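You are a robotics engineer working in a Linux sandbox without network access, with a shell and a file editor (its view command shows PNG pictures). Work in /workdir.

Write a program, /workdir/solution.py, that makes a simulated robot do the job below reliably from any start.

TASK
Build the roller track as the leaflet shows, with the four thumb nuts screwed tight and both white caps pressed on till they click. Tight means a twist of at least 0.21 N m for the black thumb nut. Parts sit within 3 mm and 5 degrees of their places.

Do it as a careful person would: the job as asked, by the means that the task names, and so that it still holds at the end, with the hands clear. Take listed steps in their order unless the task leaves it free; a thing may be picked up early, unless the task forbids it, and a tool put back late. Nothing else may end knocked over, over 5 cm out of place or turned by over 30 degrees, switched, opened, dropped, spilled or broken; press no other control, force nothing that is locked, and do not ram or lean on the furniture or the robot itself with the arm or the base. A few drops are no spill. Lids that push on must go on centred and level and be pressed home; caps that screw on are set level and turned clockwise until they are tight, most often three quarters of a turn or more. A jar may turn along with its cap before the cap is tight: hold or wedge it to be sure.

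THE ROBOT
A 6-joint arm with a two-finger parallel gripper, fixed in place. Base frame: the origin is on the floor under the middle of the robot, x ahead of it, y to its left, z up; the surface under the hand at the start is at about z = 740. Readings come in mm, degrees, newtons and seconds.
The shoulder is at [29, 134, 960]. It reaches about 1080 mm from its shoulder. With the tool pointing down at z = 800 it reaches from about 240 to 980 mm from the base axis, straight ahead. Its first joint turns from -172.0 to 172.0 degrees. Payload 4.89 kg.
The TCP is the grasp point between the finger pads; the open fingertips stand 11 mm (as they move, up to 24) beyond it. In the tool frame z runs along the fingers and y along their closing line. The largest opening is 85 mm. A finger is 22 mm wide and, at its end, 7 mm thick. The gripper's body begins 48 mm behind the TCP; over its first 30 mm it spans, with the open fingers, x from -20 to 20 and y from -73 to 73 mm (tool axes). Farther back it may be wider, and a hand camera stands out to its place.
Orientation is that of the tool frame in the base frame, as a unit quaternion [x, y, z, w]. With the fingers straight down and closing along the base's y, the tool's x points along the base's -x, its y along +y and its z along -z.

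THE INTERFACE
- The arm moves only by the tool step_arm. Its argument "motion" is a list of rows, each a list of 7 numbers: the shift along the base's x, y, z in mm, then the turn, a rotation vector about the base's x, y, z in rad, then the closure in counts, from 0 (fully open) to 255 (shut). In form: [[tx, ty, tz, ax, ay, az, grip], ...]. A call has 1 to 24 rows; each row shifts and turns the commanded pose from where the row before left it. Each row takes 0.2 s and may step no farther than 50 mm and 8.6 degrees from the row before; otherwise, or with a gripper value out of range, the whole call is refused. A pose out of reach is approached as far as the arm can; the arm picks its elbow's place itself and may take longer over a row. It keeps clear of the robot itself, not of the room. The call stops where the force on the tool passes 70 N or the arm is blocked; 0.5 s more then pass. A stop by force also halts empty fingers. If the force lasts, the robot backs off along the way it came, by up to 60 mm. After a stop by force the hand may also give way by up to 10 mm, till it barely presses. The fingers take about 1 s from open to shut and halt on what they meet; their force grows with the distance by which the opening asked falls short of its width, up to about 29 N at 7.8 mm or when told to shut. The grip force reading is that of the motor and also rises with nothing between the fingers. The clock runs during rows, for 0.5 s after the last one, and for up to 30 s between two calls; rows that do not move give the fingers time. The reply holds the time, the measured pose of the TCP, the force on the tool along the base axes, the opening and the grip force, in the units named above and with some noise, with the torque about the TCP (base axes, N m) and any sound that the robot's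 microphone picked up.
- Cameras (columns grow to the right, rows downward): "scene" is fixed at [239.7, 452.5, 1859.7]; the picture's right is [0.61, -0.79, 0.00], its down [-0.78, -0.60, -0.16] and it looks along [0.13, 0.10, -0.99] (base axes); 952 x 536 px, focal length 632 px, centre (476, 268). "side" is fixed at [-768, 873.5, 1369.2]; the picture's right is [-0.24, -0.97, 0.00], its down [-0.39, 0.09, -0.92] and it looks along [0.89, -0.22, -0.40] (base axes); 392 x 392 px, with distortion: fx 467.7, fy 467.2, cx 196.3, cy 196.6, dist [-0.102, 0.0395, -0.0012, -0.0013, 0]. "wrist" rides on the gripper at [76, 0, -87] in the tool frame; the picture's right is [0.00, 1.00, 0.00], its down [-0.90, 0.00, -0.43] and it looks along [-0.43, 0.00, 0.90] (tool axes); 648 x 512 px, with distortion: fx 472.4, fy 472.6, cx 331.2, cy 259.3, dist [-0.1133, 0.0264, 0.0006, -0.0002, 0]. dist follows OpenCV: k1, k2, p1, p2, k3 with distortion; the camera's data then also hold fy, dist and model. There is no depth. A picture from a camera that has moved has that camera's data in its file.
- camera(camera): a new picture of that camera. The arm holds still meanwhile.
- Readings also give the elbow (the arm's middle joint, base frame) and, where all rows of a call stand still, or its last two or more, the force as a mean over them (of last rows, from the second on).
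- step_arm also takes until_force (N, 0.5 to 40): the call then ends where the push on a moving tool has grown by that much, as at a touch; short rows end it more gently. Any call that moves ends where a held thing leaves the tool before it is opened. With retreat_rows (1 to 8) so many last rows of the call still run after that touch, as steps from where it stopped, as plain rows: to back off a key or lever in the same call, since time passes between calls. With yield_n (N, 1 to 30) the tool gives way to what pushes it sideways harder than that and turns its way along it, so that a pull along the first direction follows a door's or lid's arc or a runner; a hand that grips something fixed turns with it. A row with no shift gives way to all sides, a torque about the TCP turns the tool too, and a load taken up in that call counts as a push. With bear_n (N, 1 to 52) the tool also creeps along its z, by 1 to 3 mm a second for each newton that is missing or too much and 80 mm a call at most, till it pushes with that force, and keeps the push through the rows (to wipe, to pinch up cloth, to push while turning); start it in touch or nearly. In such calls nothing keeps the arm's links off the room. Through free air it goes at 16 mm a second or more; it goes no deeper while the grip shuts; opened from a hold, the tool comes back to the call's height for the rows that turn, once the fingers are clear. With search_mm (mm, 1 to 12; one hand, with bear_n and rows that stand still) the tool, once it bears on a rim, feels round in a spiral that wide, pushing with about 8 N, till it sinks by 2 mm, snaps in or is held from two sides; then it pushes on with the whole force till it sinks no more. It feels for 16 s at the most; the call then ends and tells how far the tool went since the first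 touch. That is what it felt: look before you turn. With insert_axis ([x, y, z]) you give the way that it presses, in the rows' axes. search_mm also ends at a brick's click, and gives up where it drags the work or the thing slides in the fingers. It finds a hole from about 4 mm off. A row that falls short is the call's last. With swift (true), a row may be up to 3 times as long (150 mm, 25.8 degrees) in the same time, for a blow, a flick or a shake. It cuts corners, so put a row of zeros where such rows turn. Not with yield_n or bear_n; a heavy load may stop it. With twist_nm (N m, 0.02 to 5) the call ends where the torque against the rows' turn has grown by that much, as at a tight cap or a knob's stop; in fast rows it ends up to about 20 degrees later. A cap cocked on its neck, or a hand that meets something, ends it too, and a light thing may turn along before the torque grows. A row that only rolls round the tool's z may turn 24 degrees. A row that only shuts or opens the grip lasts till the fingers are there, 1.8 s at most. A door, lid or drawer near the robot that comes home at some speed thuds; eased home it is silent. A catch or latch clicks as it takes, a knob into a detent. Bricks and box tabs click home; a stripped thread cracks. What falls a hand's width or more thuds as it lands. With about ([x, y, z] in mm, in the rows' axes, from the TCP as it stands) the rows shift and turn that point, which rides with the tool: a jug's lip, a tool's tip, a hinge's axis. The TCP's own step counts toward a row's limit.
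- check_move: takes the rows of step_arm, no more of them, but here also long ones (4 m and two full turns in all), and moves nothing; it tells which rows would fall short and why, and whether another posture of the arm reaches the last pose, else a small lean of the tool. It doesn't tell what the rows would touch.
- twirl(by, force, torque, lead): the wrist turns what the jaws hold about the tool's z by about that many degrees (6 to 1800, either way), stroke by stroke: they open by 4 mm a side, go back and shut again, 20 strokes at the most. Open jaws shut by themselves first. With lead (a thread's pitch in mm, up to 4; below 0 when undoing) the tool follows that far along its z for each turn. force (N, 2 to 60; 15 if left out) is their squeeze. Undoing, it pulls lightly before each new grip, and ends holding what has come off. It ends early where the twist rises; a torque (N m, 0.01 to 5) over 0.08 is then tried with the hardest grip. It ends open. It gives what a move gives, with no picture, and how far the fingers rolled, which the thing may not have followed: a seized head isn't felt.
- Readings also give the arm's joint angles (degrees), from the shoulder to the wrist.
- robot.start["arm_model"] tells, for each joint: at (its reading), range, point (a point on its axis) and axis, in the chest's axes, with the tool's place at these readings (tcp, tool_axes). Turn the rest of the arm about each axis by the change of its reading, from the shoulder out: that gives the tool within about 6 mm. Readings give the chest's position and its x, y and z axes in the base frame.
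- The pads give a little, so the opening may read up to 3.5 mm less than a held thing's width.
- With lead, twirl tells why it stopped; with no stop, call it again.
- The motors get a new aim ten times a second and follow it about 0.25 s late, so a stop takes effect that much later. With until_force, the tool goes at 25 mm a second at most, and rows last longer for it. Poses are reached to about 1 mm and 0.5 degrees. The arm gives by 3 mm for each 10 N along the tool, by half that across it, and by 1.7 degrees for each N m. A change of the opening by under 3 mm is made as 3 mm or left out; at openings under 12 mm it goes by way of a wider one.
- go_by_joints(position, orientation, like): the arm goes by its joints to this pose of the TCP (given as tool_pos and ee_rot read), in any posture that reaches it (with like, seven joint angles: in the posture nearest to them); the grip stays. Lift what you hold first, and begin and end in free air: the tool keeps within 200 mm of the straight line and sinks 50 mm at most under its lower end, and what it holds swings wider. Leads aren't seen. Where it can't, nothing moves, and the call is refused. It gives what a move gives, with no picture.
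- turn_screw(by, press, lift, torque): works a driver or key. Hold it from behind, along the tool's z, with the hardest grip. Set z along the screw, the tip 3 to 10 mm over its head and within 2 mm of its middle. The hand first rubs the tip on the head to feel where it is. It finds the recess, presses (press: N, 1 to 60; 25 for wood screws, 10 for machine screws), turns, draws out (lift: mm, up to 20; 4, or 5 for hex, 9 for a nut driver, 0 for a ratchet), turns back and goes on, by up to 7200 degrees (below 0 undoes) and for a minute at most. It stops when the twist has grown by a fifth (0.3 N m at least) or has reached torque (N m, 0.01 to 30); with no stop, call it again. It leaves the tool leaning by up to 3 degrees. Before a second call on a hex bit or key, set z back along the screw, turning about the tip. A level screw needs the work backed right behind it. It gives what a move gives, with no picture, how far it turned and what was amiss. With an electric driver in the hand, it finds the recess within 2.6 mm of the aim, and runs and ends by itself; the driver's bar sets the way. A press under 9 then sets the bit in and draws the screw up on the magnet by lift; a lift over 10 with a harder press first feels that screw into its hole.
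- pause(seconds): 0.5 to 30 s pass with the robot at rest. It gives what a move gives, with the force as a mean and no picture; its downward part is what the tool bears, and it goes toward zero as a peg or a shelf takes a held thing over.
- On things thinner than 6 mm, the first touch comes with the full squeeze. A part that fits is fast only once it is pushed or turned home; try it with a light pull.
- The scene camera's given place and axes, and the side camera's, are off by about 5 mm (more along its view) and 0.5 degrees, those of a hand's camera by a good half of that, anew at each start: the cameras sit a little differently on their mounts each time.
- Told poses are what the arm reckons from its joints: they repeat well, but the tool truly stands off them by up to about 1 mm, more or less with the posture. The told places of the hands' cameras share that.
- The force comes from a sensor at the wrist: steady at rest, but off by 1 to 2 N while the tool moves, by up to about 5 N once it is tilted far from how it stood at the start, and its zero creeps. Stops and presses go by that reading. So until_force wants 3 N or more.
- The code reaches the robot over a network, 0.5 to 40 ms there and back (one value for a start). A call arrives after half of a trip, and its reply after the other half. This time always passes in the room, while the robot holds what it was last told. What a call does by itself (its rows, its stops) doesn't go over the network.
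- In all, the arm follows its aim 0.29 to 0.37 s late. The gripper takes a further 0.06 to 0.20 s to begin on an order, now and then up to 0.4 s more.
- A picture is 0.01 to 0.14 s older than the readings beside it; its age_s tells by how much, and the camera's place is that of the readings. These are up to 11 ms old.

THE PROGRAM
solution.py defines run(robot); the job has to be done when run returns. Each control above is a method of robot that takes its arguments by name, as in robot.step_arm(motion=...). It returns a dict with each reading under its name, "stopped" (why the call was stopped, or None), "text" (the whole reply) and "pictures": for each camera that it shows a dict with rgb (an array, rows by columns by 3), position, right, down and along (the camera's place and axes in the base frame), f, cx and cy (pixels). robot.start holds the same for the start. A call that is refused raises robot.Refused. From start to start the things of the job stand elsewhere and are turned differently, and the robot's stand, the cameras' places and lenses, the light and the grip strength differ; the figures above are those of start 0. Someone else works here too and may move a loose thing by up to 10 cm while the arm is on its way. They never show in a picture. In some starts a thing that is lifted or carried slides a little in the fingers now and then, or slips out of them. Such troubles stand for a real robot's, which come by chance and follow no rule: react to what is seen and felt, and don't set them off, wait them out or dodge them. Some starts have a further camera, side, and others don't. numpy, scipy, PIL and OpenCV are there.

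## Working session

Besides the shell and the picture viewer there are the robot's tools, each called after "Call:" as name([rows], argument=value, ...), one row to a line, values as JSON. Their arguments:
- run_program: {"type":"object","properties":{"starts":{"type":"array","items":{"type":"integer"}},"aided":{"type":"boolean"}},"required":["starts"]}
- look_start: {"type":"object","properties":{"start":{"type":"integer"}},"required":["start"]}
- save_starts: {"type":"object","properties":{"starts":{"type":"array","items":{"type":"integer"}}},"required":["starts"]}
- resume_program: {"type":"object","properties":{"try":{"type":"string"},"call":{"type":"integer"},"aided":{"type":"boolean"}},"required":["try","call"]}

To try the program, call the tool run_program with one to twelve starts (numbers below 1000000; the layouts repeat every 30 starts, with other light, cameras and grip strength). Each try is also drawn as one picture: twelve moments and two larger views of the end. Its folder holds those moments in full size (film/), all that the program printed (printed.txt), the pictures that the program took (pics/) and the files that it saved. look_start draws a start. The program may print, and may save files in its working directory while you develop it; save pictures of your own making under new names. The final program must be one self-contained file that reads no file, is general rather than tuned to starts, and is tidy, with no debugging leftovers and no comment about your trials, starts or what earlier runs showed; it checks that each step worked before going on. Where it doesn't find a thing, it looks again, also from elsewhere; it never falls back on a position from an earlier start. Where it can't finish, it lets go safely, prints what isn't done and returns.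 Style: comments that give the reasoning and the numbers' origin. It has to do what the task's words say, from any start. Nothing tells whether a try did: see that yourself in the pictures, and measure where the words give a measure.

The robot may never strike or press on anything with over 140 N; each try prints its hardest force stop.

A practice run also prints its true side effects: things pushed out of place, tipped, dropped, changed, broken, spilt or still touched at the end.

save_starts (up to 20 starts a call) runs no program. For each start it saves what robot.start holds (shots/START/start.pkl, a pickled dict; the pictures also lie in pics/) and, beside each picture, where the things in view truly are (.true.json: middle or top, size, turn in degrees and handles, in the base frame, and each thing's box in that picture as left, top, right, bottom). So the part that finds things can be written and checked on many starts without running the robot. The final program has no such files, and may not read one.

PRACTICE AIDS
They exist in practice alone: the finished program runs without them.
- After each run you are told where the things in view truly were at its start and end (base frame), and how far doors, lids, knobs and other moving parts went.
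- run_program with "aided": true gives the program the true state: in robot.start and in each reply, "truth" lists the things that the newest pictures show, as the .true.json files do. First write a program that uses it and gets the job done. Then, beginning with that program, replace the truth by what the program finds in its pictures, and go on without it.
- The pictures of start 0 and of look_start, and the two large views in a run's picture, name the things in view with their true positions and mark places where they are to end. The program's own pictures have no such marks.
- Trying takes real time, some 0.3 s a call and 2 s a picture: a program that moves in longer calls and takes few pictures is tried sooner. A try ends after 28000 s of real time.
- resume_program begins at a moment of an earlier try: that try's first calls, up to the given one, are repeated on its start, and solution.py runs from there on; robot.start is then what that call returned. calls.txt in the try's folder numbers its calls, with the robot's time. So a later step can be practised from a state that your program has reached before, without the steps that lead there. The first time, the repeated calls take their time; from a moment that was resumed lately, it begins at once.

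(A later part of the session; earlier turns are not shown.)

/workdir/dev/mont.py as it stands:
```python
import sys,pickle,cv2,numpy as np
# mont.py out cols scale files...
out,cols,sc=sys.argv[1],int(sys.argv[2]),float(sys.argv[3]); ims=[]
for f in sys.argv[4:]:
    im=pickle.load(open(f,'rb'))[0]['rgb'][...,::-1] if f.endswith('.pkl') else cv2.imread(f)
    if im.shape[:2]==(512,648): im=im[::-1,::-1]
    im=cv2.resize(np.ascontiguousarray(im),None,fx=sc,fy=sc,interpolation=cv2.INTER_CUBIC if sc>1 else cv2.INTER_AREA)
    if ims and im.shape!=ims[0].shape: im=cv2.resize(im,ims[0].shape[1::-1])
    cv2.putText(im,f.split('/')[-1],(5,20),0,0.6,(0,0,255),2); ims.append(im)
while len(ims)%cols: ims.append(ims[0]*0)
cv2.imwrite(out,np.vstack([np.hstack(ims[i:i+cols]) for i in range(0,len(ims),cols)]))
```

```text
start 10: the program ran to its end; ended at 53 s after 51 calls; force stops 0; side effects: none; picture: runs/004_start10/film.png
truly, at the start (base frame, mm): notched rail middle [235.0, 688.0, 764.0], turned -135.0 degrees; guide bar middle [161.0, 769.0, 760.0], turned 45.0 degrees; notched rail middle [197.0, 727.0, 764.0], turned 45.0 degrees; guide bar middle [122.0, 808.0, 760.0], turned 45.0 degrees; track roller middle [510.0, 220.0, 766.0], turned 45.0 degrees; track roller middle [549.0, 259.0, 766.0], turned 45.0 degrees; track roller middle [588.0, 298.0, 766.0], turned 45.0 degrees; track roller middle [627.0, 337.0, 766.0], turned 45.0 degrees; track roller middle [665.0, 375.0, 766.0], turned 45.0 degrees; track roller middle [704.0, 414.0, 766.0], turned 45.0 degrees; end stop middle [286.0, 455.0, 775.0], turned 46.0 degrees; black thumb nut middle [225.0, 578.0, 760.0], turned -45.0 degrees; black thumb nut middle [159.0, 504.0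, 755.0], turned 134.0 degrees; black thumb nut middle [253.0, 542.0, 760.0], turned 41.0 degrees; black thumb nut middle [256.0, 412.0, 750.0], turned 149.0 degrees; pin cap middle [381.0, 330.0, 760.0], turned 30.0 degrees
truly, at the end (base frame, mm): notched rail middle [235.0, 688.0, 764.0], turned -135.0 degrees; guide bar middle [161.0, 769.0, 760.0], turned 45.0 degrees; notched rail middle [197.0, 727.0, 764.0], turned 45.0 degrees; guide bar middle [122.0, 808.0, 760.0], turned 45.0 degrees; track roller middle [510.0, 220.0, 766.0], turned 45.0 degrees; track roller middle [549.0, 259.0, 766.0], turned 45.0 degrees; track roller middle [588.0, 298.0, 766.0], turned 45.0 degrees; track roller middle [627.0, 337.0, 766.0], turned 45.0 degrees; track roller middle [665.0, 375.0, 766.0], turned 45.0 degrees; track roller middle [704.0, 414.0, 766.0], turned 45.0 degrees; end stop middle [286.0, 455.0, 775.0], turned 46.0 degrees; black thumb nut middle [225.0, 578.0, 760.0], turned -45.0 degrees; black thumb nut middle [159.0, 504.0, 755.0], turned 134.0 degrees; black thumb nut middle [253.0, 542.0, 760.0], turned 41.0 degrees; black thumb nut middle [256.0, 412.0, 750.0], turned 149.0 degrees; pin cap middle [381.0, 330.0, 760.0], turned 30.0 degrees
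oints allow a turn about the tool's z of: [190.0, -150.0]
chest position: [0.2, 0.1, 959.8]
chest axes: [[1.0, -0.0001, 0.0], [0.0001, 1.0, 0.0], [0.0, 0.0, 1.0]]
go [406.  343.1 889.6] err [ -0.2 -37.9 -12. ] clock: 43.0
tool_pos: [405.8, 305.2, 877.6]
ee_rot: [0.904, -0.428, -0.014, -0.001]
ft_force: [0.2, -0.5, -0.1]
ft_torque: [0.07, 0.02, -0.01]
opening: 85.1
grip_force: 0.0
joint angles: [23.8, 6.9, 0.0, 124.7, 130.6, 88.7, -105.5]
elbow: [103.9, 27.1, 1382.0]
joints allow a turn about the tool's z of: [280.0, -70.0]
chest position: [0.2, 0.1, 959.8]
chest axes: [[1.0, 0.0, 0.0], [0.0, 1.0, 0.0], [0.0, 0.0, 1.0]]
go [312.5 433.4 889.6] err [ -0.7 -38.5 -11.8] clock: 45.2
tool_pos: [311.8, 394.9, 877.8]
ee_rot: [0.903, -0.429, -0.012, 0.0]
ft_force: [0.4, 0.0, 0.0]
ft_torque: [0.0, 0.05, 0.0]
opening: 85.1
grip_force: 0.2
joint angles: [40.1, 7.7, 0.0, 124.0, 131.0, 88.6, -89.1]
elbow: [98.8, 41.8, 1381.0]
joints allow a turn about the tool's z of: [260.0, -80.0]
chest position: [0.2, 0.1, 959.8]
chest axes: [[1.0, 0.0001, 0.0], [-0.0001, 1.0, 0.0], [0.0, 0.0, 1.0]]
go [219.  523.7 889.6] err [ -0.5 -38.3 -12. ] clock: 47.3
tool_pos: [218.5, 485.4, 877.6]
ee_rot: [0.903, -0.429, -0.012, 0.0]
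ft_force: [0.0, -0.4, -0.1]
ft_torque: [0.07, 0.0, -0.01]
opening: 85.1
grip_force: 0.0
joint angles: [56.0, 12.8, 0.0, 117.7, 130.2, 88.6, -73.2]
elbow: [106.9, 82.1, 1375.2]
joints allow a turn about the tool's z of: [240.0, -100.0]
chest position: [0.2, 0.1, 959.8]
chest axes: [[1.0, 0.0001, 0.0], [-0.0001, 1.0, 0.0], [0.0, 0.0, 1.0]]
go [243.9 666.4 970.8] err [ -0.9 -38.1 -11.7] clock: 49.6
tool_pos: [243.0, 628.3, 959.1]
ee_rot: [0.903, -0.429, -0.014, 0.001]
ft_force: [0.5, -0.1, -0.6]
ft_torque: [0.03, 0.06, -0.01]
opening: 85.1
grip_force: 0.1
joint angles: [61.3, 24.4, 0.0, 87.3, 111.6, 88.4, -67.9]
elbow: [138.1, 158.0, 1347.0]
joints allow a turn about the tool's z of: [240.0, -100.0]
chest position: [0.2, 0.2, 959.8]
chest axes: [[1.0, 0.0, 0.0], [0.0, 1.0, 0.0], [0.0, 0.0, 1.0]]
go [128.1 820.  970.8] err [ -1.4 -38.4 -12. ] clock: 52.1
tool_pos: [126.7, 781.6, 958.8]
ee_rot: [0.903, -0.429, -0.014, 0.0]
ft_force: [0.0, 0.1, 0.0]
ft_torque: [0.0, 0.01, -0.01]
opening: 85.1
grip_force: 0.1
joint angles: [74.8, 42.2, 0.0, 58.7, 101.2, 88.5, -54.4]
elbow: [127.9, 278.0, 1274.9]
joints allow a turn about the tool's z of: [230.0, -120.0]
chest position: [0.1, 0.2, 959.8]
chest axes: [[1.0, 0.0001, 0.0001], [-0.0001, 1.0, -0.0001], [-0.0001, 0.0001, 1.0]]

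start 12: the program ran to its end; ended at 58 s after 51 calls; force stops 0; side effects: none; picture: runs/004_start12/film.png
truly, at the start (base frame, mm): notched rail middle [342.0, 723.0, 764.0], turned -135.0 degrees; guide bar middle [267.0, 805.0, 760.0], turned 45.0 degrees; notched rail middle [303.0, 762.0, 764.0], turned 45.0 degrees; guide bar middle [223.0, 912.0, 759.0], turned 16.0 degrees; track roller middle [616.0, 255.0, 766.0], turned 45.0 degrees; track roller middle [655.0, 294.0, 766.0], turned 45.0 degrees; track roller middle [694.0, 333.0, 766.0], turned 45.0 degrees; track roller middle [733.0, 372.0, 766.0], turned 45.0 degrees; track roller middle [771.0, 411.0, 766.0], turned 45.0 degrees; track roller middle [810.0, 450.0, 766.0], turned 45.0 degrees; end stop middle [511.0, 426.0, 775.0], turned 45.0 degrees; black thumb nut middle [273.0, 570.0, 760.0], turned 107.0 degrees; black thumb nut middle [295.0, 515.0, 751.0], turned 142.0 degrees; black thumb nut middle [369.0, 501.0, 760.0], turned 95.0 degrees; black thumb nut middle [450.0, 501.0, 760.0], turned -81.0 degrees; pin cap middle [382.0, 560.0, 760.0], turned 57.0 degrees
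truly, at the end (base frame, mm): notched rail middle [342.0, 723.0, 764.0], turned -135.0 degrees; guide bar middle [267.0, 805.0, 760.0], turned 45.0 degrees; notched rail middle [303.0, 762.0, 764.0], turned 45.0 degrees; guide bar middle [223.0, 912.0, 759.0], turned 16.0 degrees; track roller middle [616.0, 255.0, 766.0], turned 45.0 degrees; track roller middle [655.0, 294.0, 766.0], turned 45.0 degrees; track roller middle [694.0, 333.0, 766.0], turned 45.0 degrees; track roller middle [733.0, 372.0, 766.0], turned 45.0 degrees; track roller middle [771.0, 411.0, 766.0], turned 45.0 degrees; track roller middle [810.0, 450.0, 766.0], turned 45.0 degrees; end stop middle [511.0, 426.0, 775.0], turned 45.0 degrees; black thumb nut middle [273.0, 570.0, 760.0], turned 107.0 degrees; black thumb nut middle [295.0, 515.0, 751.0], turned 142.0 degrees; black thumb nut middle [369.0, 501.0, 760.0], turned 95.0 degrees; black thumb nut middle [450.0, 501.0, 760.0], turned -81.0 degrees; pin cap middle [382.0, 560.0, 760.0], turned 57.0 degrees
 turn about the tool's z of: [190.0, -150.0]
chest position: [-0.1, -0.2, 960.1]
chest axes: [[1.0, -0.0001, -0.0001], [0.0001, 1.0, 0.0], [0.0001, 0.0, 1.0]]
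go [522.  368.5 889.6] err [ 34.  -85.8  -5.3] clock: 45.6
tool_pos: [556.0, 282.7, 884.3]
ee_rot: [0.891, -0.454, -0.022, 0.001]
ft_force: [-0.3, -0.1, 0.2]
ft_torque: [0.04, -0.07, 0.02]
opening: 85.2
grip_force: 0.1
joint angles: [15.4, 19.8, 0.0, 106.1, 124.1, 88.4, -110.6]
elbow: [196.8, 44.9, 1360.0]
joints allow a turn about the tool's z of: [280.0, -60.0]
chest position: [-0.2, -0.2, 960.1]
chest axes: [[1.0, 0.0, 0.0], [0.0, 1.0, 0.0], [0.0, 0.0, 1.0]]
go [430.1 460.4 889.6] err [ 33.9 -85.9  -5.1] clock: 47.8
tool_pos: [464.0, 374.5, 884.5]
ee_rot: [0.89, -0.455, -0.02, 0.001]
ft_force: [-0.3, -0.1, 0.5]
ft_torque: [0.03, -0.03, 0.02]
opening: 85.2
grip_force: 0.1
joint angles: [27.9, 17.3, 0.0, 109.9, 125.7, 88.2, -98.0]
elbow: [168.2, 64.9, 1366.0]
joints allow a turn about the tool's z of: [270.0, -70.0]
chest position: [-0.3, -0.2, 960.1]
chest axes: [[1.0, 0.0001, 0.0], [-0.0001, 1.0, 0.0], [0.0, 0.0, 1.0]]
go [338.1 552.3 889.6] err [ 34.9 -86.5  -5.5] clock: 50.8
tool_pos: [373.0, 465.8, 884.1]
ee_rot: [0.891, -0.454, -0.022, 0.001]
ft_force: [0.3, 0.3, -0.2]
ft_torque: [-0.02, 0.05, 0.04]
opening: 85.2
grip_force: 0.1
joint angles: [41.3, 18.3, 0.0, 108.6, 125.9, 87.7, -84.6]
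elbow: [156.1, 92.9, 1363.0]
joints allow a turn about the tool's z of: [260.0, -90.0]
chest position: [-0.2, -0.2, 960.1]
chest axes: [[1.0, 0.0, 0.0], [0.0, 1.0, 0.0], [0.0, 0.0, 1.0]]
go [365.6 694.6 970.8] err [ 34.2 -85.5  -5.1] clock: 54.1
tool_pos: [399.8, 609.1, 965.7]
ee_rot: [0.891, -0.454, -0.021, 0.002]
ft_force: [-0.3, -0.1, 0.1]
ft_torque: [0.04, -0.05, 0.02]
opening: 85.2
grip_force: 0.0
joint angles: [48.9, 30.0, 0.0, 77.7, 106.9, 87.7, -77.0]
elbow: [194.0, 165.1, 1327.9]
joints allow a turn about the tool's z of: [250.0, -90.0]
chest position: [-0.2, -0.2, 960.1]
chest axes: [[1.0, 0.0001, 0.0], [-0.0001, 1.0, 0.0], [0.0, 0.0, 1.0]]
go [252.4 850.2 970.8] err [ 34.7 -85.6  -5. ] clock: 56.8
tool_pos: [287.1, 764.6, 965.8]
ee_rot: [0.891, -0.454, -0.021, 0.001]
ft_force: [0.8, 0.2, 0.3]
ft_torque: [-0.01, 0.1, 0.03]
opening: 85.2
grip_force: 0.1
joint angles: [63.0, 44.3, 0.0, 53.9, 98.1, 87.6, -62.8]
elbow: [188.0, 268.0, 1264.0]
joints allow a turn about the tool's z of: [230.0, -110.0]
chest position: [-0.2, -0.2, 960.1]
chest axes: [[1.0, 0.0001, 0.0], [-0.0001, 1.0, 0.0], [0.0, 0.0, 1.0]]

start 16: the program ran to its end; ended at 58 s after 51 calls; force stops 0; side effects: none; picture: runs/004_start16/film.png
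truly, at the start (base frame, mm): notched rail middle [271.0, 723.0, 764.0], turned -135.0 degrees; guide bar middle [73.0, 871.0, 749.0], turned -129.0 degrees; notched rail middle [232.0, 762.0, 764.0], turned 45.0 degrees; guide bar middle [145.0, 786.0, 760.0], turned -117.0 degrees; track roller middle [545.0, 255.0, 766.0], turned 45.0 degrees; track roller middle [584.0, 294.0, 766.0], turned 45.0 degrees; track roller middle [623.0, 333.0, 766.0], turned 45.0 degrees; track roller middle [662.0, 372.0, 766.0], turned 45.0 degrees; track roller middle [701.0, 411.0, 766.0], turned 45.0 degrees; track roller middle [740.0, 450.0, 766.0], turned 45.0 degrees; end stop middle [441.0, 426.0, 775.0], turned 45.0 degrees; black thumb nut middle [276.0, 583.0, 760.0], turned -136.0 degrees; black thumb nut middle [255.0, 524.0, 760.0], turned 80.0 degrees; black thumb nut middle [373.0, 486.0, 760.0], turned -124.0 degrees; black thumb nut middle [203.0, 555.0, 760.0], turned 109.0 degrees; pin cap middle [518.0, 402.0, 760.0], turned -126.0 degrees
truly, at the end (base frame, mm): notched rail middle [271.0, 723.0, 764.0], turned -135.0 degrees; guide bar middle [73.0, 871.0, 749.0], turned -129.0 degrees; notched rail middle [232.0, 762.0, 764.0], turned 45.0 degrees; guide bar middle [145.0, 786.0, 760.0], turned -117.0 degrees; track roller middle [545.0, 255.0, 766.0], turned 45.0 degrees; track roller middle [584.0, 294.0, 766.0], turned 45.0 degrees; track roller middle [623.0, 333.0, 766.0], turned 45.0 degrees; track roller middle [662.0, 372.0, 766.0], turned 45.0 degrees; track roller middle [701.0, 411.0, 766.0], turned 45.0 degrees; track roller middle [740.0, 450.0, 766.0], turned 45.0 degrees; end stop middle [441.0, 426.0, 775.0], turned 45.0 degrees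; black thumb nut middle [276.0, 583.0, 760.0], turned -136.0 degrees; black thumb nut middle [255.0, 524.0, 760.0], turned 80.0 degrees; black thumb nut middle [373.0, 486.0, 760.0], turned -124.0 degrees; black thumb nut middle [203.0, 555.0, 760.0], turned 109.0 degrees; pin cap middle [518.0, 402.0, 760.0], turned -126.0 degrees
380.0]
joints allow a turn about the tool's z of: [190.0, -150.0]
chest position: [0.1, -0.1, 960.2]
chest axes: [[1.0, -0.0001, 0.0], [0.0001, 1.0, 0.0], [0.0, 0.0, 1.0]]
go [452.  373.5 889.6] err [ -9.3 -73.1 -13.9] clock: 46.3
tool_pos: [442.7, 300.4, 875.7]
ee_rot: [0.896, -0.444, -0.017, 0.0]
ft_force: [0.1, -0.2, -0.1]
ft_torque: [0.03, 0.01, 0.0]
opening: 85.1
grip_force: 0.1
joint angles: [21.4, 10.4, 0.0, 120.8, 129.9, 88.7, -105.8]
elbow: [129.2, 34.9, 1378.0]
joints allow a turn about the tool's z of: [280.0, -70.0]
chest position: [0.1, -0.1, 960.2]
chest axes: [[1.0, 0.0, 0.0], [0.0, 1.0, 0.0], [0.0, 0.0, 1.0]]
go [360.1 465.4 889.6] err [ -9.6 -72.9 -13.6] clock: 48.4
tool_pos: [350.5, 392.5, 876.0]
ee_rot: [0.896, -0.444, -0.014, 0.001]
ft_force: [-0.6, -0.3, -0.5]
ft_torque: [0.05, -0.06, 0.0]
opening: 85.1
grip_force: 0.0
joint angles: [36.8, 10.4, 0.0, 120.9, 130.5, 88.6, -90.4]
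elbow: [117.1, 52.0, 1378.1]
joints allow a turn about the tool's z of: [260.0, -80.0]
chest position: [0.0, -0.1, 960.2]
chest axes: [[1.0, 0.0001, 0.0], [-0.0001, 1.0, 0.0], [0.0, 0.0, 1.0]]
go [268.1 557.3 889.6] err [ -9.3 -72.9 -14.2] clock: 50.6
tool_pos: [258.8, 484.4, 875.4]
ee_rot: [0.895, -0.445, -0.016, 0.001]
ft_force: [0.3, -0.6, 0.0]
ft_torque: [0.1, 0.04, 0.0]
opening: 85.1
grip_force: 0.1
joint angles: [52.0, 14.6, 0.0, 115.7, 129.8, 88.3, -75.1]
elbow: [120.0, 89.0, 1370.9]
joints allow a turn about the tool's z of: [250.0, -100.0]
chest position: [0.1, -0.1, 960.2]
chest axes: [[1.0, 0.0001, 0.0], [-0.0001, 1.0, 0.0], [0.0, 0.0, 1.0]]
go [295.6 699.6 970.8] err [ -8.8 -72.6 -13.7] clock: 52.9
tool_pos: [286.8, 627.0, 957.1]
ee_rot: [0.896, -0.444, -0.016, 0.002]
ft_force: [0.4, -0.8, -1.3]
ft_torque: [0.12, 0.06, -0.01]
opening: 85.1
grip_force: 0.0
joint angles: [57.9, 26.2, 0.0, 85.0, 110.9, 88.2, -69.3]
elbow: [153.9, 163.1, 1341.0]
joints allow a turn about the tool's z of: [240.0, -100.0]
chest position: [0.1, -0.1, 960.2]
chest axes: [[1.0, 0.0, 0.0], [0.0, 1.0, 0.0], [0.0, 0.0, 1.0]]
go [182.4 855.2 970.8] err [ -7.4 -73.2 -13.7] clock: 56.2
tool_pos: [175.0, 782.0, 957.1]
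ee_rot: [0.895, -0.445, -0.017, 0.0]
ft_force: [-0.1, -0.4, -0.1]
ft_torque: [0.06, -0.01, 0.0]
opening: 85.1
grip_force: 0.0
joint angles: [71.3, 43.3, 0.0, 57.1, 100.6, 88.1, -55.8]
elbow: [146.9, 278.2, 1268.9]
joints allow a turn about the tool's z of: [230.0, -120.0]
chest position: [0.1, -0.1, 960.2]
chest axes: [[1.0, 0.0, 0.0], [0.0, 1.0, 0.0], [0.0, 0.0, 1.0]]

start 20: the program ran to its end; ended at 56 s after 51 calls; force stops 0; side effects: none; picture: runs/004_start20/film.png
truly, at the start (base frame, mm): notched rail middle [412.0, 723.0, 764.0], turned -135.0 degrees; guide bar middle [338.0, 805.0, 760.0], turned 45.0 degrees; notched rail middle [373.0, 762.0, 764.0], turned 45.0 degrees; guide bar middle [247.0, 849.0, 760.0], turned 44.0 degrees; track roller middle [687.0, 255.0, 766.0], turned 45.0 degrees; track roller middle [726.0, 294.0, 766.0], turned 45.0 degrees; track roller middle [764.0, 333.0, 766.0], turned 45.0 degrees; track roller middle [803.0, 372.0, 766.0], turned 45.0 degrees; track roller middle [842.0, 411.0, 766.0], turned 45.0 degrees; track roller middle [881.0, 450.0, 766.0], turned 45.0 degrees; end stop middle [582.0, 426.0, 775.0], turned 45.0 degrees; black thumb nut middle [416.0, 522.0, 760.0], turned -22.0 degrees; black thumb nut middle [366.0, 561.0, 760.0], turned -119.0 degrees; black thumb nut middle [475.0, 540.0, 760.0], turned -45.0 degrees; black thumb nut middle [689.0, 421.0, 760.0], turned 134.0 degrees; pin cap middle [548.0, 356.0, 760.0], turned 117.0 degrees
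truly, at the end (base frame, mm): notched rail middle [412.0, 723.0, 764.0], turned -135.0 degrees; guide bar middle [338.0, 805.0, 760.0], turned 45.0 degrees; notched rail middle [373.0, 762.0, 764.0], turned 45.0 degrees; guide bar middle [247.0, 849.0, 760.0], turned 44.0 degrees; track roller middle [687.0, 255.0, 766.0], turned 45.0 degrees; track roller middle [726.0, 294.0, 766.0], turned 45.0 degrees; track roller middle [764.0, 333.0, 766.0], turned 45.0 degrees; track roller middle [803.0, 372.0, 766.0], turned 45.0 degrees; track roller middle [842.0, 411.0, 766.0], turned 45.0 degrees; track roller middle [881.0, 450.0, 766.0], turned 45.0 degrees; end stop middle [582.0, 426.0, 775.0], turned 45.0 degrees; black thumb nut middle [416.0, 522.0, 760.0], turned -22.0 degrees; black thumb nut middle [366.0, 561.0, 760.0], turned -119.0 degrees; black thumb nut middle [475.0, 540.0, 760.0], turned -45.0 degrees; black thumb nut middle [689.0, 421.0, 760.0], turned 134.0 degrees; pin cap middle [548.0, 356.0, 760.0], turned 117.0 degrees
turn about the tool's z of: [180.0, -160.0]
chest position: [-0.1, 0.0, 960.1]
chest axes: [[1.0, -0.0001, 0.0], [0.0001, 1.0, 0.0], [0.0, 0.0, 1.0]]
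go [587.  388.5 889.6] err [  63.3 -131.3    3.5] clock: 45.1
tool_pos: [650.3, 257.2, 893.1]
ee_rot: [0.81, -0.583, -0.045, 0.031]
ft_force: [-0.7, -0.2, -0.2]
ft_torque: [0.03, -0.09, 0.0]
opening: 85.3
grip_force: 0.1
joint angles: [11.0, 29.5, 0.0, 88.7, 112.2, 88.6, -97.5]
elbow: [264.1, 47.1, 1329.9]
joints allow a turn about the tool's z of: [270.0, -70.0]
chest position: [-0.1, 0.0, 960.1]
chest axes: [[1.0, 0.0, 0.0], [0.0, 1.0, 0.0], [0.0, 0.0, 1.0]]
go [495.1 480.4 889.6] err [  63.3 -132.     3.2] clock: 47.4
tool_pos: [558.4, 348.4, 892.8]
ee_rot: [0.81, -0.584, -0.044, 0.031]
ft_force: [0.0, -0.1, 0.1]
ft_torque: [0.02, 0.01, 0.0]
opening: 85.3
grip_force: 0.1
joint angles: [21.3, 25.0, 0.0, 96.0, 115.3, 87.7, -87.2]
elbow: [225.0, 72.0, 1345.0]
joints allow a turn about the tool's z of: [260.0, -80.0]
chest position: [-0.1, 0.0, 960.1]
chest axes: [[1.0, 0.0001, 0.0], [-0.0001, 1.0, 0.0], [0.0, 0.0, 1.0]]
go [403.1 572.3 889.6] err [  63.  -131.7    3.2] clock: 49.8
tool_pos: [466.1, 440.6, 892.8]
ee_rot: [0.81, -0.584, -0.045, 0.03]
ft_force: [0.0, -0.2, -0.2]
ft_torque: [0.04, 0.0, 0.0]
opening: 85.3
grip_force: 0.1
joint angles: [32.9, 23.5, 0.0, 98.4, 116.8, 86.5, -75.6]
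elbow: [198.0, 98.1, 1349.9]
joints allow a turn about the tool's z of: [250.0, -100.0]
chest position: [-0.1, 0.0, 960.1]
chest axes: [[1.0, 0.0001, 0.0], [-0.0001, 1.0, 0.0], [0.0, 0.0, 1.0]]
go [430.6 714.6 970.8] err [  63.1 -131.9    2.8] clock: 52.3
tool_pos: [493.7, 582.7, 973.6]
ee_rot: [0.81, -0.584, -0.044, 0.032]
ft_force: [-0.1, -0.2, -0.1]
ft_torque: [0.04, -0.02, -0.01]
opening: 85.3
grip_force: 0.0
joint angles: [41.3, 35.6, 0.0, 66.6, 97.6, 85.9, -67.3]
elbow: [241.0, 169.0, 1306.0]
joints allow a turn about the tool's z of: [240.0, -100.0]
chest position: [-0.1, 0.1, 960.1]
chest axes: [[1.0, 0.0001, 0.0], [-0.0001, 1.0, 0.0], [0.0, 0.0, 1.0]]
go [317.4 870.2 970.8] err [  64.  -132.8    3.3] clock: 55.0
tool_pos: [381.4, 737.4, 974.1]
ee_rot: [0.81, -0.584, -0.044, 0.031]
ft_force: [0.2, -0.2, 0.0]
ft_torque: [0.06, 0.04, -0.01]
opening: 85.3
grip_force: 0.0
joint angles: [55.3, 47.4, 0.0, 46.5, 90.5, 84.9, -53.2]
elbow: [232.1, 260.9, 1248.0]
joints allow a turn about the tool's z of: [220.0, -120.0]
chest position: [-0.1, 0.0, 960.1]
chest axes: [[1.0, 0.0001, 0.0], [-0.0001, 1.0, 0.0], [0.0, 0.0, 1.0]]

start 21: the program ran to its end; ended at 57 s after 51 calls; force stops 0; side effects: none; picture: runs/004_start21/film.png
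truly, at the start (base frame, mm): notched rail middle [306.0, 759.0, 764.0], turned -135.0 degrees; guide bar middle [232.0, 840.0, 760.0], turned 45.0 degrees; notched rail middle [267.0, 798.0, 764.0], turned 45.0 degrees; guide bar middle [161.0, 962.0, 757.0], turned 89.0 degrees; track roller middle [581.0, 291.0, 766.0], turned 45.0 degrees; track roller middle [619.0, 330.0, 766.0], turned 45.0 degrees; track roller middle [658.0, 368.0, 766.0], turned 45.0 degrees; track roller middle [697.0, 407.0, 766.0], turned 45.0 degrees; track roller middle [736.0, 446.0, 766.0], turned 45.0 degrees; track roller middle [775.0, 485.0, 766.0], turned 45.0 degrees; end stop middle [340.0, 585.0, 775.0], turned 72.0 degrees; black thumb nut middle [264.0, 645.0, 760.0], turned 39.0 degrees; black thumb nut middle [252.0, 554.0, 755.0], turned 137.0 degrees; black thumb nut middle [351.0, 486.0, 760.0], turned 26.0 degrees; black thumb nut middle [416.0, 508.0, 760.0], turned -134.0 degrees; pin cap middle [466.0, 408.0, 760.0], turned -105.0 degrees
truly, at the end (base frame, mm): notched rail middle [306.0, 759.0, 764.0], turned -135.0 degrees; guide bar middle [232.0, 840.0, 760.0], turned 45.0 degrees; notched rail middle [267.0, 798.0, 764.0], turned 45.0 degrees; guide bar middle [161.0, 962.0, 757.0], turned 89.0 degrees; track roller middle [581.0, 291.0, 766.0], turned 45.0 degrees; track roller middle [619.0, 330.0, 766.0], turned 45.0 degrees; track roller middle [658.0, 368.0, 766.0], turned 45.0 degrees; track roller middle [697.0, 407.0, 766.0], turned 45.0 degrees; track roller middle [736.0, 446.0, 766.0], turned 45.0 degrees; track roller middle [775.0, 485.0, 766.0], turned 45.0 degrees; end stop middle [340.0, 585.0, 775.0], turned 72.0 degrees; black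 thumb nut middle [264.0, 645.0, 760.0], turned 39.0 degrees; black thumb nut middle [252.0, 554.0, 755.0], turned 137.0 degrees; black thumb nut middle [351.0, 486.0, 760.0], turned 26.0 degrees; black thumb nut middle [416.0, 508.0, 760.0], turned -134.0 degrees; pin cap middle [466.0, 408.0, 760.0], turned -105.0 degrees
 of: [190.0, -150.0]
chest position: [0.1, -0.1, 960.1]
chest axes: [[1.0, -0.0001, -0.0001], [0.0001, 1.0, 0.0], [0.0001, 0.0, 1.0]]
go [487.  413.5 889.6] err [  84.4 -127.5  -16.7] clock: 46.9
tool_pos: [571.4, 286.0, 872.9]
ee_rot: [0.888, -0.46, -0.021, 0.0]
ft_force: [-0.2, -0.3, 0.5]
ft_torque: [0.04, -0.04, 0.0]
opening: 85.2
grip_force: 0.0
joint angles: [15.3, 22.5, 0.0, 104.4, 125.1, 88.4, -110.0]
elbow: [215.0, 50.0, 1353.2]
joints allow a turn about the tool's z of: [280.0, -60.0]
chest position: [-0.0, -0.1, 960.1]
chest axes: [[1.0, 0.0, 0.0], [0.0, 1.0, 0.0], [0.0, 0.0, 1.0]]
go [395.1 505.4 889.6] err [  84.6 -127.1  -17.2] clock: 49.0
tool_pos: [479.7, 378.3, 872.4]
ee_rot: [0.887, -0.461, -0.019, 0.0]
ft_force: [-0.1, -0.1, 0.6]
ft_torque: [0.03, -0.03, 0.0]
opening: 85.2
grip_force: 0.1
joint angles: [27.5, 19.9, 0.0, 108.4, 127.0, 88.2, -97.6]
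elbow: [184.9, 73.1, 1359.9]
joints allow a turn about the tool's z of: [270.0, -70.0]
chest position: [-0.0, -0.1, 960.1]
chest axes: [[1.0, 0.0001, 0.0], [-0.0001, 1.0, 0.0], [0.0, 0.0, 1.0]]
go [303.1 597.3 889.6] err [  84.4 -127.9  -17. ] clock: 51.2
tool_pos: [387.5, 469.4, 872.6]
ee_rot: [0.887, -0.461, -0.019, 0.0]
ft_force: [0.3, 0.6, 0.1]
ft_torque: [-0.12, 0.05, 0.02]
opening: 85.2
grip_force: 0.1
joint angles: [40.6, 20.6, 0.0, 107.5, 127.3, 87.9, -84.5]
elbow: [169.1, 103.1, 1358.2]
joints allow a turn about the tool's z of: [260.0, -90.0]
chest position: [-0.0, -0.1, 960.1]
chest axes: [[1.0, 0.0001, 0.0], [-0.0001, 1.0, 0.0], [0.0, 0.0, 1.0]]
go [330.6 739.6 970.8] err [  84.3 -127.3  -17.1] clock: 53.5
tool_pos: [414.9, 612.3, 953.7]
ee_rot: [0.887, -0.461, -0.02, 0.001]
ft_force: [0.1, 0.5, 0.0]
ft_torque: [-0.08, 0.0, 0.01]
opening: 85.2
grip_force: 0.0
joint angles: [48.2, 31.8, 0.0, 76.7, 107.8, 87.8, -76.9]
elbow: [204.0, 172.0, 1320.9]
joints allow a turn about the tool's z of: [250.0, -90.0]
chest position: [-0.0, -0.0, 960.1]
chest axes: [[1.0, 0.0001, 0.0], [-0.0001, 1.0, 0.0], [0.0, 0.0, 1.0]]
go [217.4 895.2 970.8] err [  84.7 -127.4  -16.8] clock: 56.0
tool_pos: [302.1, 767.8, 954.0]
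ee_rot: [0.887, -0.461, -0.02, 0.0]
ft_force: [-0.1, 0.4, 0.3]
ft_torque: [-0.05, -0.02, 0.02]
opening: 85.2
grip_force: 0.1
joint angles: [62.2, 45.8, 0.0, 53.0, 98.8, 87.8, -62.9]
elbow: [196.1, 273.0, 1255.9]
joints allow a turn about the tool's z of: [230.0, -110.0]
chest position: [-0.1, -0.0, 960.1]
chest axes: [[1.0, 0.0002, 0.0001], [-0.0002, 1.0, -0.0001], [-0.0001, 0.0001, 1.0]]

start 25: the program ran to its end; ended at 56 s after 51 calls; force stops 0; side effects: none; picture: runs/004_start25/film.png
truly, at the start (base frame, mm): notched rail middle [377.0, 759.0, 764.0], turned -135.0 degrees; guide bar middle [303.0, 840.0, 760.0], turned 45.0 degrees; notched rail middle [338.0, 798.0, 764.0], turned 45.0 degrees; guide bar middle [271.0, 968.0, 757.0], turned 35.0 degrees; track roller middle [651.0, 291.0, 766.0], turned 45.0 degrees; track roller middle [690.0, 330.0, 766.0], turned 45.0 degrees; track roller middle [729.0, 368.0, 766.0], turned 45.0 degrees; track roller middle [768.0, 407.0, 766.0], turned 45.0 degrees; track roller middle [807.0, 446.0, 766.0], turned 45.0 degrees; track roller middle [846.0, 485.0, 766.0], turned 45.0 degrees; end stop middle [547.0, 462.0, 775.0], turned 45.0 degrees; black thumb nut middle [420.0, 460.0, 750.0], turned 94.0 degrees; black thumb nut middle [375.0, 557.0, 760.0], turned -69.0 degrees; black thumb nut middle [461.0, 420.0, 751.0], turned 9.0 degrees; black thumb nut middle [286.0, 597.0, 754.0], turned 161.0 degrees; pin cap middle [629.0, 445.0, 760.0], turned 75.0 degrees
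truly, at the end (base frame, mm): notched rail middle [377.0, 759.0, 764.0], turned -135.0 degrees; guide bar middle [303.0, 840.0, 760.0], turned 45.0 degrees; notched rail middle [338.0, 798.0, 764.0], turned 45.0 degrees; guide bar middle [271.0, 968.0, 757.0], turned 35.0 degrees; track roller middle [651.0, 291.0, 766.0], turned 45.0 degrees; track roller middle [690.0, 330.0, 766.0], turned 45.0 degrees; track roller middle [729.0, 368.0, 766.0], turned 45.0 degrees; track roller middle [768.0, 407.0, 766.0], turned 45.0 degrees; track roller middle [807.0, 446.0, 766.0], turned 45.0 degrees; track roller middle [846.0, 485.0, 766.0], turned 45.0 degrees; end stop middle [547.0, 462.0, 775.0], turned 45.0 degrees; black thumb nut middle [420.0, 460.0, 750.0], turned 94.0 degrees; black thumb nut middle [375.0, 557.0, 760.0], turned -69.0 degrees; black thumb nut middle [461.0, 420.0, 751.0], turned 9.0 degrees; black thumb nut middle [286.0, 597.0, 754.0], turned 161.0 degrees; pin cap middle [629.0, 445.0, 760.0], turned 75.0 degrees
urn about the tool's z of: [190.0, -150.0]
chest position: [-0.0, 0.1, 960.0]
chest axes: [[1.0, -0.0001, 0.0], [0.0001, 1.0, 0.0], [0.0, 0.0, 1.0]]
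go [542.  403.5 889.6] err [  15.9 -119.8    0.5] clock: 45.2
tool_pos: [557.9, 283.7, 890.1]
ee_rot: [0.871, -0.49, -0.028, 0.0]
ft_force: [0.3, 0.1, -0.2]
ft_torque: [-0.01, 0.01, 0.0]
opening: 85.2
grip_force: 0.0
joint angles: [15.1, 19.7, 0.0, 105.2, 122.5, 87.7, -106.3]
elbow: [196.8, 44.0, 1360.0]
joints allow a turn about the tool's z of: [280.0, -60.0]
chest position: [-0.0, 0.1, 960.0]
chest axes: [[1.0, 0.0, 0.0], [0.0, 1.0, 0.0], [0.0, 0.0, 1.0]]
go [450.1 495.4 889.6] err [  15.7 -120.4    0.6] clock: 47.5
tool_pos: [465.8, 375.0, 890.2]
ee_rot: [0.871, -0.49, -0.027, 0.001]
ft_force: [0.6, -0.4, 0.4]
ft_torque: [0.07, 0.06, -0.01]
opening: 85.2
grip_force: 0.1
joint angles: [27.6, 17.0, 0.0, 109.2, 124.4, 87.4, -93.8]
elbow: [166.9, 64.1, 1366.0]
joints allow a turn about the tool's z of: [270.0, -80.0]
chest position: [-0.0, 0.1, 960.0]
chest axes: [[1.0, 0.0001, 0.0], [-0.0001, 1.0, 0.0], [0.0, 0.0, 1.0]]
go [358.1 587.3 889.6] err [  16.2 -120.5    0.7] clock: 49.9
tool_pos: [374.3, 466.8, 890.3]
ee_rot: [0.871, -0.49, -0.027, 0.001]
ft_force: [0.6, -0.2, -0.1]
ft_torque: [0.02, 0.08, 0.04]
opening: 85.2
grip_force: 0.0
joint angles: [41.0, 18.0, 0.0, 108.1, 124.9, 87.1, -80.4]
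elbow: [154.0, 90.9, 1364.1]
joints allow a turn about the tool's z of: [250.0, -90.0]
chest position: [-0.0, 0.1, 960.0]
chest axes: [[1.0, 0.0001, 0.0], [-0.0001, 1.0, 0.0], [0.0, 0.0, 1.0]]
go [385.6 729.6 970.8] err [  15.1 -120.2    0.5] clock: 52.4
tool_pos: [400.7, 609.4, 971.3]
ee_rot: [0.871, -0.49, -0.028, 0.001]
ft_force: [0.3, -0.4, 0.2]
ft_torque: [0.03, 0.01, 0.02]
opening: 85.2
grip_force: 0.0
joint angles: [48.6, 29.8, 0.0, 77.2, 106.1, 86.9, -72.8]
elbow: [193.9, 162.9, 1329.0]
joints allow a turn about the tool's z of: [240.0, -100.0]
chest position: [-0.0, 0.2, 960.0]
chest axes: [[1.0, 0.0, 0.0], [0.0, 1.0, -0.0001], [0.0, 0.0001, 1.0]]
go [272.4 885.2 970.8] err [  16.1 -120.4    0.8] clock: 55.0
tool_pos: [288.5, 764.8, 971.6]
ee_rot: [0.871, -0.49, -0.028, 0.001]
ft_force: [0.4, -0.2, -0.1]
ft_torque: [0.02, 0.04, 0.02]
opening: 85.2
grip_force: 0.0
joint angles: [62.7, 44.1, 0.0, 53.5, 97.6, 86.8, -58.6]
elbow: [188.9, 266.1, 1264.8]
joints allow a turn about the tool's z of: [230.0, -110.0]
chest position: [-0.1, 0.2, 960.0]
chest axes: [[1.0, 0.0001, 0.0], [-0.0001, 1.0, 0.0], [0.0, 0.0, 1.0]]

start 27: the program ran to its end; ended at 57 s after 51 calls; force stops 0; side effects: none; picture: runs/004_start27/film.png
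truly, at the start (base frame, mm): notched rail middle [252.0, 631.0, 764.0], turned 45.0 degrees; guide bar middle [197.0, 734.0, 760.0], turned 45.0 degrees; notched rail middle [232.0, 692.0, 764.0], turned 45.0 degrees; guide bar middle [158.0, 773.0, 760.0], turned 45.0 degrees; track roller middle [545.0, 185.0, 766.0], turned 45.0 degrees; track roller middle [584.0, 223.0, 766.0], turned 45.0 degrees; track roller middle [623.0, 262.0, 766.0], turned 45.0 degrees; track roller middle [662.0, 301.0, 766.0], turned 45.0 degrees; track roller middle [701.0, 340.0, 766.0], turned 45.0 degrees; track roller middle [740.0, 379.0, 766.0], turned 45.0 degrees; end stop middle [436.0, 363.0, 775.0], turned 42.0 degrees; black thumb nut middle [313.0, 351.0, 750.0], turned 53.0 degrees; black thumb nut middle [211.0, 503.0, 760.0], turned 92.0 degrees; black thumb nut middle [285.0, 418.0, 760.0], turned -52.0 degrees; black thumb nut middle [358.0, 429.0, 760.0], turned 20.0 degrees; pin cap middle [470.0, 275.0, 760.0], turned 58.0 degrees
truly, at the end (base frame, mm): notched rail middle [252.0, 631.0, 764.0], turned 45.0 degrees; guide bar middle [197.0, 734.0, 760.0], turned 45.0 degrees; notched rail middle [232.0, 692.0, 764.0], turned 45.0 degrees; guide bar middle [158.0, 773.0, 760.0], turned 45.0 degrees; track roller middle [545.0, 185.0, 766.0], turned 45.0 degrees; track roller middle [584.0, 223.0, 766.0], turned 45.0 degrees; track roller middle [623.0, 262.0, 766.0], turned 45.0 degrees; track roller middle [662.0, 301.0, 766.0], turned 45.0 degrees; track roller middle [701.0, 340.0, 766.0], turned 45.0 degrees; track roller middle [740.0, 379.0, 766.0], turned 45.0 degrees; end stop middle [436.0, 363.0, 775.0], turned 42.0 degrees; black thumb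 nut middle [313.0, 351.0, 750.0], turned 53.0 degrees; black thumb nut middle [211.0, 503.0, 760.0], turned 92.0 degrees; black thumb nut middle [285.0, 418.0, 760.0], turned -52.0 degrees; black thumb nut middle [358.0, 429.0, 760.0], turned 20.0 degrees; pin cap middle [470.0, 275.0, 760.0], turned 58.0 degrees
7.1, 1379.1]
joints allow a turn about the tool's z of: [200.0, -150.0]
chest position: [-0.1, 0.0, 959.8]
chest axes: [[1.0, -0.0001, 0.0], [0.0001, 1.0, 0.0], [0.0, 0.0, 1.0]]
go [452.  313.5 889.6] err [  3.9 -21.9  -6.2] clock: 43.8
tool_pos: [455.9, 291.6, 883.4]
ee_rot: [0.915, -0.403, -0.007, 0.003]
ft_force: [0.2, -0.4, 0.3]
ft_torque: [0.06, 0.03, -0.01]
opening: 85.3
grip_force: 0.0
joint angles: [20.4, 10.2, 0.0, 119.7, 129.2, 89.6, -112.1]
elbow: [128.0, 33.1, 1378.0]
joints allow a turn about the tool's z of: [280.0, -60.0]
chest position: [-0.1, 0.0, 959.8]
chest axes: [[1.0, 0.0, 0.0], [0.0, 1.0, 0.0], [0.0, 0.0, 1.0]]
go [360.1 405.4 889.6] err [  3.5 -22.1  -5.8] clock: 45.8
tool_pos: [363.6, 383.3, 883.8]
ee_rot: [0.915, -0.404, -0.005, 0.003]
ft_force: [0.3, -0.1, 0.3]
ft_torque: [0.02, 0.02, 0.01]
opening: 85.3
grip_force: 0.1
joint angles: [35.6, 9.8, 0.0, 120.2, 129.4, 89.7, -96.8]
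elbow: [115.1, 47.9, 1379.1]
joints allow a turn about the tool's z of: [270.0, -70.0]
chest position: [-0.1, 0.0, 959.8]
chest axes: [[1.0, 0.0001, 0.0], [-0.0001, 1.0, 0.0], [0.0, 0.0, 1.0]]
go [268.1 497.3 889.6] err [  5.3 -22.5  -5.8] clock: 48.7
tool_pos: [273.4, 474.8, 883.8]
ee_rot: [0.915, -0.404, -0.007, 0.001]
ft_force: [0.0, -0.4, 0.7]
ft_torque: [0.06, -0.02, -0.01]
opening: 85.3
grip_force: 0.0
joint angles: [50.6, 13.5, 0.0, 115.5, 128.6, 89.3, -81.8]
elbow: [118.1, 80.9, 1373.0]
joints allow a turn about the tool's z of: [250.0, -90.0]
chest position: [-0.1, 0.0, 959.8]
chest axes: [[1.0, 0.0, 0.0], [0.0, 1.0, 0.0], [0.0, 0.0, 1.0]]
go [295.6 639.6 970.8] err [  4.6 -22.2  -5.9] clock: 51.7
tool_pos: [300.2, 617.4, 964.9]
ee_rot: [0.915, -0.404, -0.007, 0.004]
ft_force: [0.2, -0.4, 0.0]
ft_torque: [0.05, 0.03, -0.01]
opening: 85.3
grip_force: 0.1
joint angles: [56.8, 25.4, 0.0, 84.8, 109.8, 89.3, -75.5]
elbow: [154.0, 157.0, 1343.9]
joints allow a turn about the tool's z of: [250.0, -100.0]
chest position: [-0.1, 0.0, 959.8]
chest axes: [[1.0, 0.0, 0.0], [0.0, 1.0, 0.0], [0.0, 0.0, 1.0]]
go [182.4 795.2 970.8] err [  4.9 -22.2  -5.9] clock: 55.0
tool_pos: [187.3, 773.0, 964.9]
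ee_rot: [0.915, -0.404, -0.007, 0.002]
ft_force: [0.0, -0.3, 0.3]
ft_torque: [0.05, -0.02, 0.0]
opening: 85.3
grip_force: 0.1
joint angles: [70.5, 42.3, 0.0, 57.6, 99.8, 89.2, -61.8]
elbow: [148.9, 272.0, 1274.9]
joints allow a turn about the tool's z of: [230.0, -110.0]
chest position: [-0.1, 0.0, 959.8]
chest axes: [[1.0, 0.0, 0.0], [0.0, 1.0, 0.0], [0.0, 0.0, 1.0]]
```

```bash
cd /workdir; head -40 runs/004_start1/printed.txt | cut -c1-400; grep -h -v -E "^(tool_pos|ee_rot|ft_|opening|grip_force|joint angles|elbow|joints allow|chest|go )" runs/004_*/printed.txt | sort | uniq -c | cut -c1-300; cd runs/004_start1; python3 ../../dev/mont.py /tmp/a.png 4 0.7 s?.pkl p?.pkl n?.pkl
```

```text
go [ 262.6  928.9 1094.7] err [  50.6 -166.3   -3.7] clock: 5.0
tool_pos: [313.2, 762.6, 1091.0]
ee_rot: [-0.298, 0.952, -0.024, -0.063]
ft_force: [-0.1, -0.3, -0.2]
ft_torque: [0.04, 0.0, 0.02]
opening: 85.2
grip_force: 0.0
joint angles: [61.1, 59.6, 0.0, 5.0, 57.5, 87.0, 26.2]
elbow: [230.9, 325.2, 1174.8]
out of reach, approached as far as the arm can: row 16 (row 16: joint 3 at its end (1 is at the shoulder); short by 44.0 mm and 2.0 degrees)
joints allow a turn about the tool's z of: [140.0, -200.0]
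chest position: [-0.3, 0.0, 960.0]
chest axes: [[1.0, 0.0001, 0.0], [-0.0001, 1.0, 0.0], [0.0, 0.0, 1.0]]
go [ 399.6  755.4 1065.8] err [  50.9 -166.5   -3.3] clock: 7.7
tool_pos: [450.5, 588.9, 1062.5]
ee_rot: [-0.298, 0.952, -0.023, -0.063]
ft_force: [-0.1, 0.2, -0.3]
ft_torque: [-0.04, -0.02, 0.02]
opening: 85.2
grip_force: 0.0
joint angles: [45.2, 33.4, 0.0, 56.5, 82.3, 89.0, 10.4]
elbow: [220.1, 170.9, 1315.0]
joints allow a turn about the tool's z of: [160.0, -180.0]
chest position: [-0.3, 0.0, 960.0]
chest axes: [[1.0, -0.0002, 0.0], [0.0002, 1.0, 0.0], [0.0, 0.0, 1.0]]
go [ 558.9  561.7 1065.8] err [  50.2 -166.8   -3.4] clock: 10.5
tool_pos: [609.1, 394.9, 1062.4]
ee_rot: [-0.298, 0.952, -0.023, -0.063]
ft_force: [0.0, -0.5, 0.0]
ft_torque: [0.05, 0.0, 0.0]
opening: 85.2
grip_force: 0.1
joint angles: [24.9, 28.9, 0.0, 63.6, 85.0, 91.7, -9.7]
elbow: [243.0, 93.0, 1332.2]
joints allow a turn about the tool's z of: [180.0, -160.0]
chest position: [-0.3, 0.0, 960.0]
chest axes: [[1.0, -0.0002, 0.0], [0.0002, 1.0, 0.0], [0.0, 0.0, 1.0]]
go [ 785.5  363.5 1046.5] err [  50.4 -166.3   -3.4] clock: 13.3
tool_pos: [835.9, 197.2, 1043.1]
ee_rot: [-0.298, 0.952, -0.023, -0.062]
      1 out of reach, approached as far as the arm can: row 10 (row 10: joint 3 at its end (1 is at the shoulder); short by 21.0 mm and 2.0 degrees)
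      1 out of reach, approached as far as the arm can: row 10 (row 10: joint 3 at its end (1 is at the shoulder); short by 3.0 mm and 8.0 degrees)
      1 out of reach, approached as far as the arm can: row 10 (row 10: joint 3 at its end (1 is at the shoulder); short by 41.0 mm and 4.0 degrees)
      1 out of reach, approached as far as the arm can: row 11 (row 11: joint 3 at its end (1 is at the shoulder); short by 3.0 mm and 8.0 degrees)
      1 out of reach, approached as far as the arm can: row 13 (row 13: joint 3 at its end (1 is at the shoulder); short by 21.0 mm and 1.0 degrees)
      1 out of reach, approached as far as the arm can: row 15 (row 15: joint 3 at its end (1 is at the shoulder); short by 11.0 mm and 1.0 degrees)
      1 out of reach, approached as far as the arm can: row 16 (row 16: joint 3 at its end (1 is at the shoulder); short by 44.0 mm and 2.0 degrees)
      1 out of reach, approached as far as the arm can: row 7 (row 7: joint 3 at its end (1 is at the shoulder); short by 33.0 mm and 4.0 degrees)
      1 out of reach, approached as far as the arm can: row 7 (row 7: joint 3 at its end (1 is at the shoulder); short by 40.0 mm and 7.0 degrees)
      1 out of reach, approached as far as the arm can: row 9 (row 9: joint 3 at its end (1 is at the shoulder); short by 10.0 mm and 1.0 degrees)
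      1 out of reach, approached as far as the arm can: row 9 (row 9: joint 3 at its end (1 is at the shoulder); short by 25.0 mm and 3.0 degrees)
      1 out of reach, approached as far as the arm can: row 9 (row 9: joint 3 at its end (1 is at the shoulder); short by 33.0 mm and 3.0 degrees)
      1 out of reach, approached as far as the arm can: row 9 (row 9: joint 3 at its end (1 is at the shoulder); short by 34.0 mm and 3.0 degrees)
      1 out of reach, approached as far as the arm can: row 9 (row 9: joint 3 at its end (1 is at the shoulder); short by 35.0 mm and 4.0 degrees)
```

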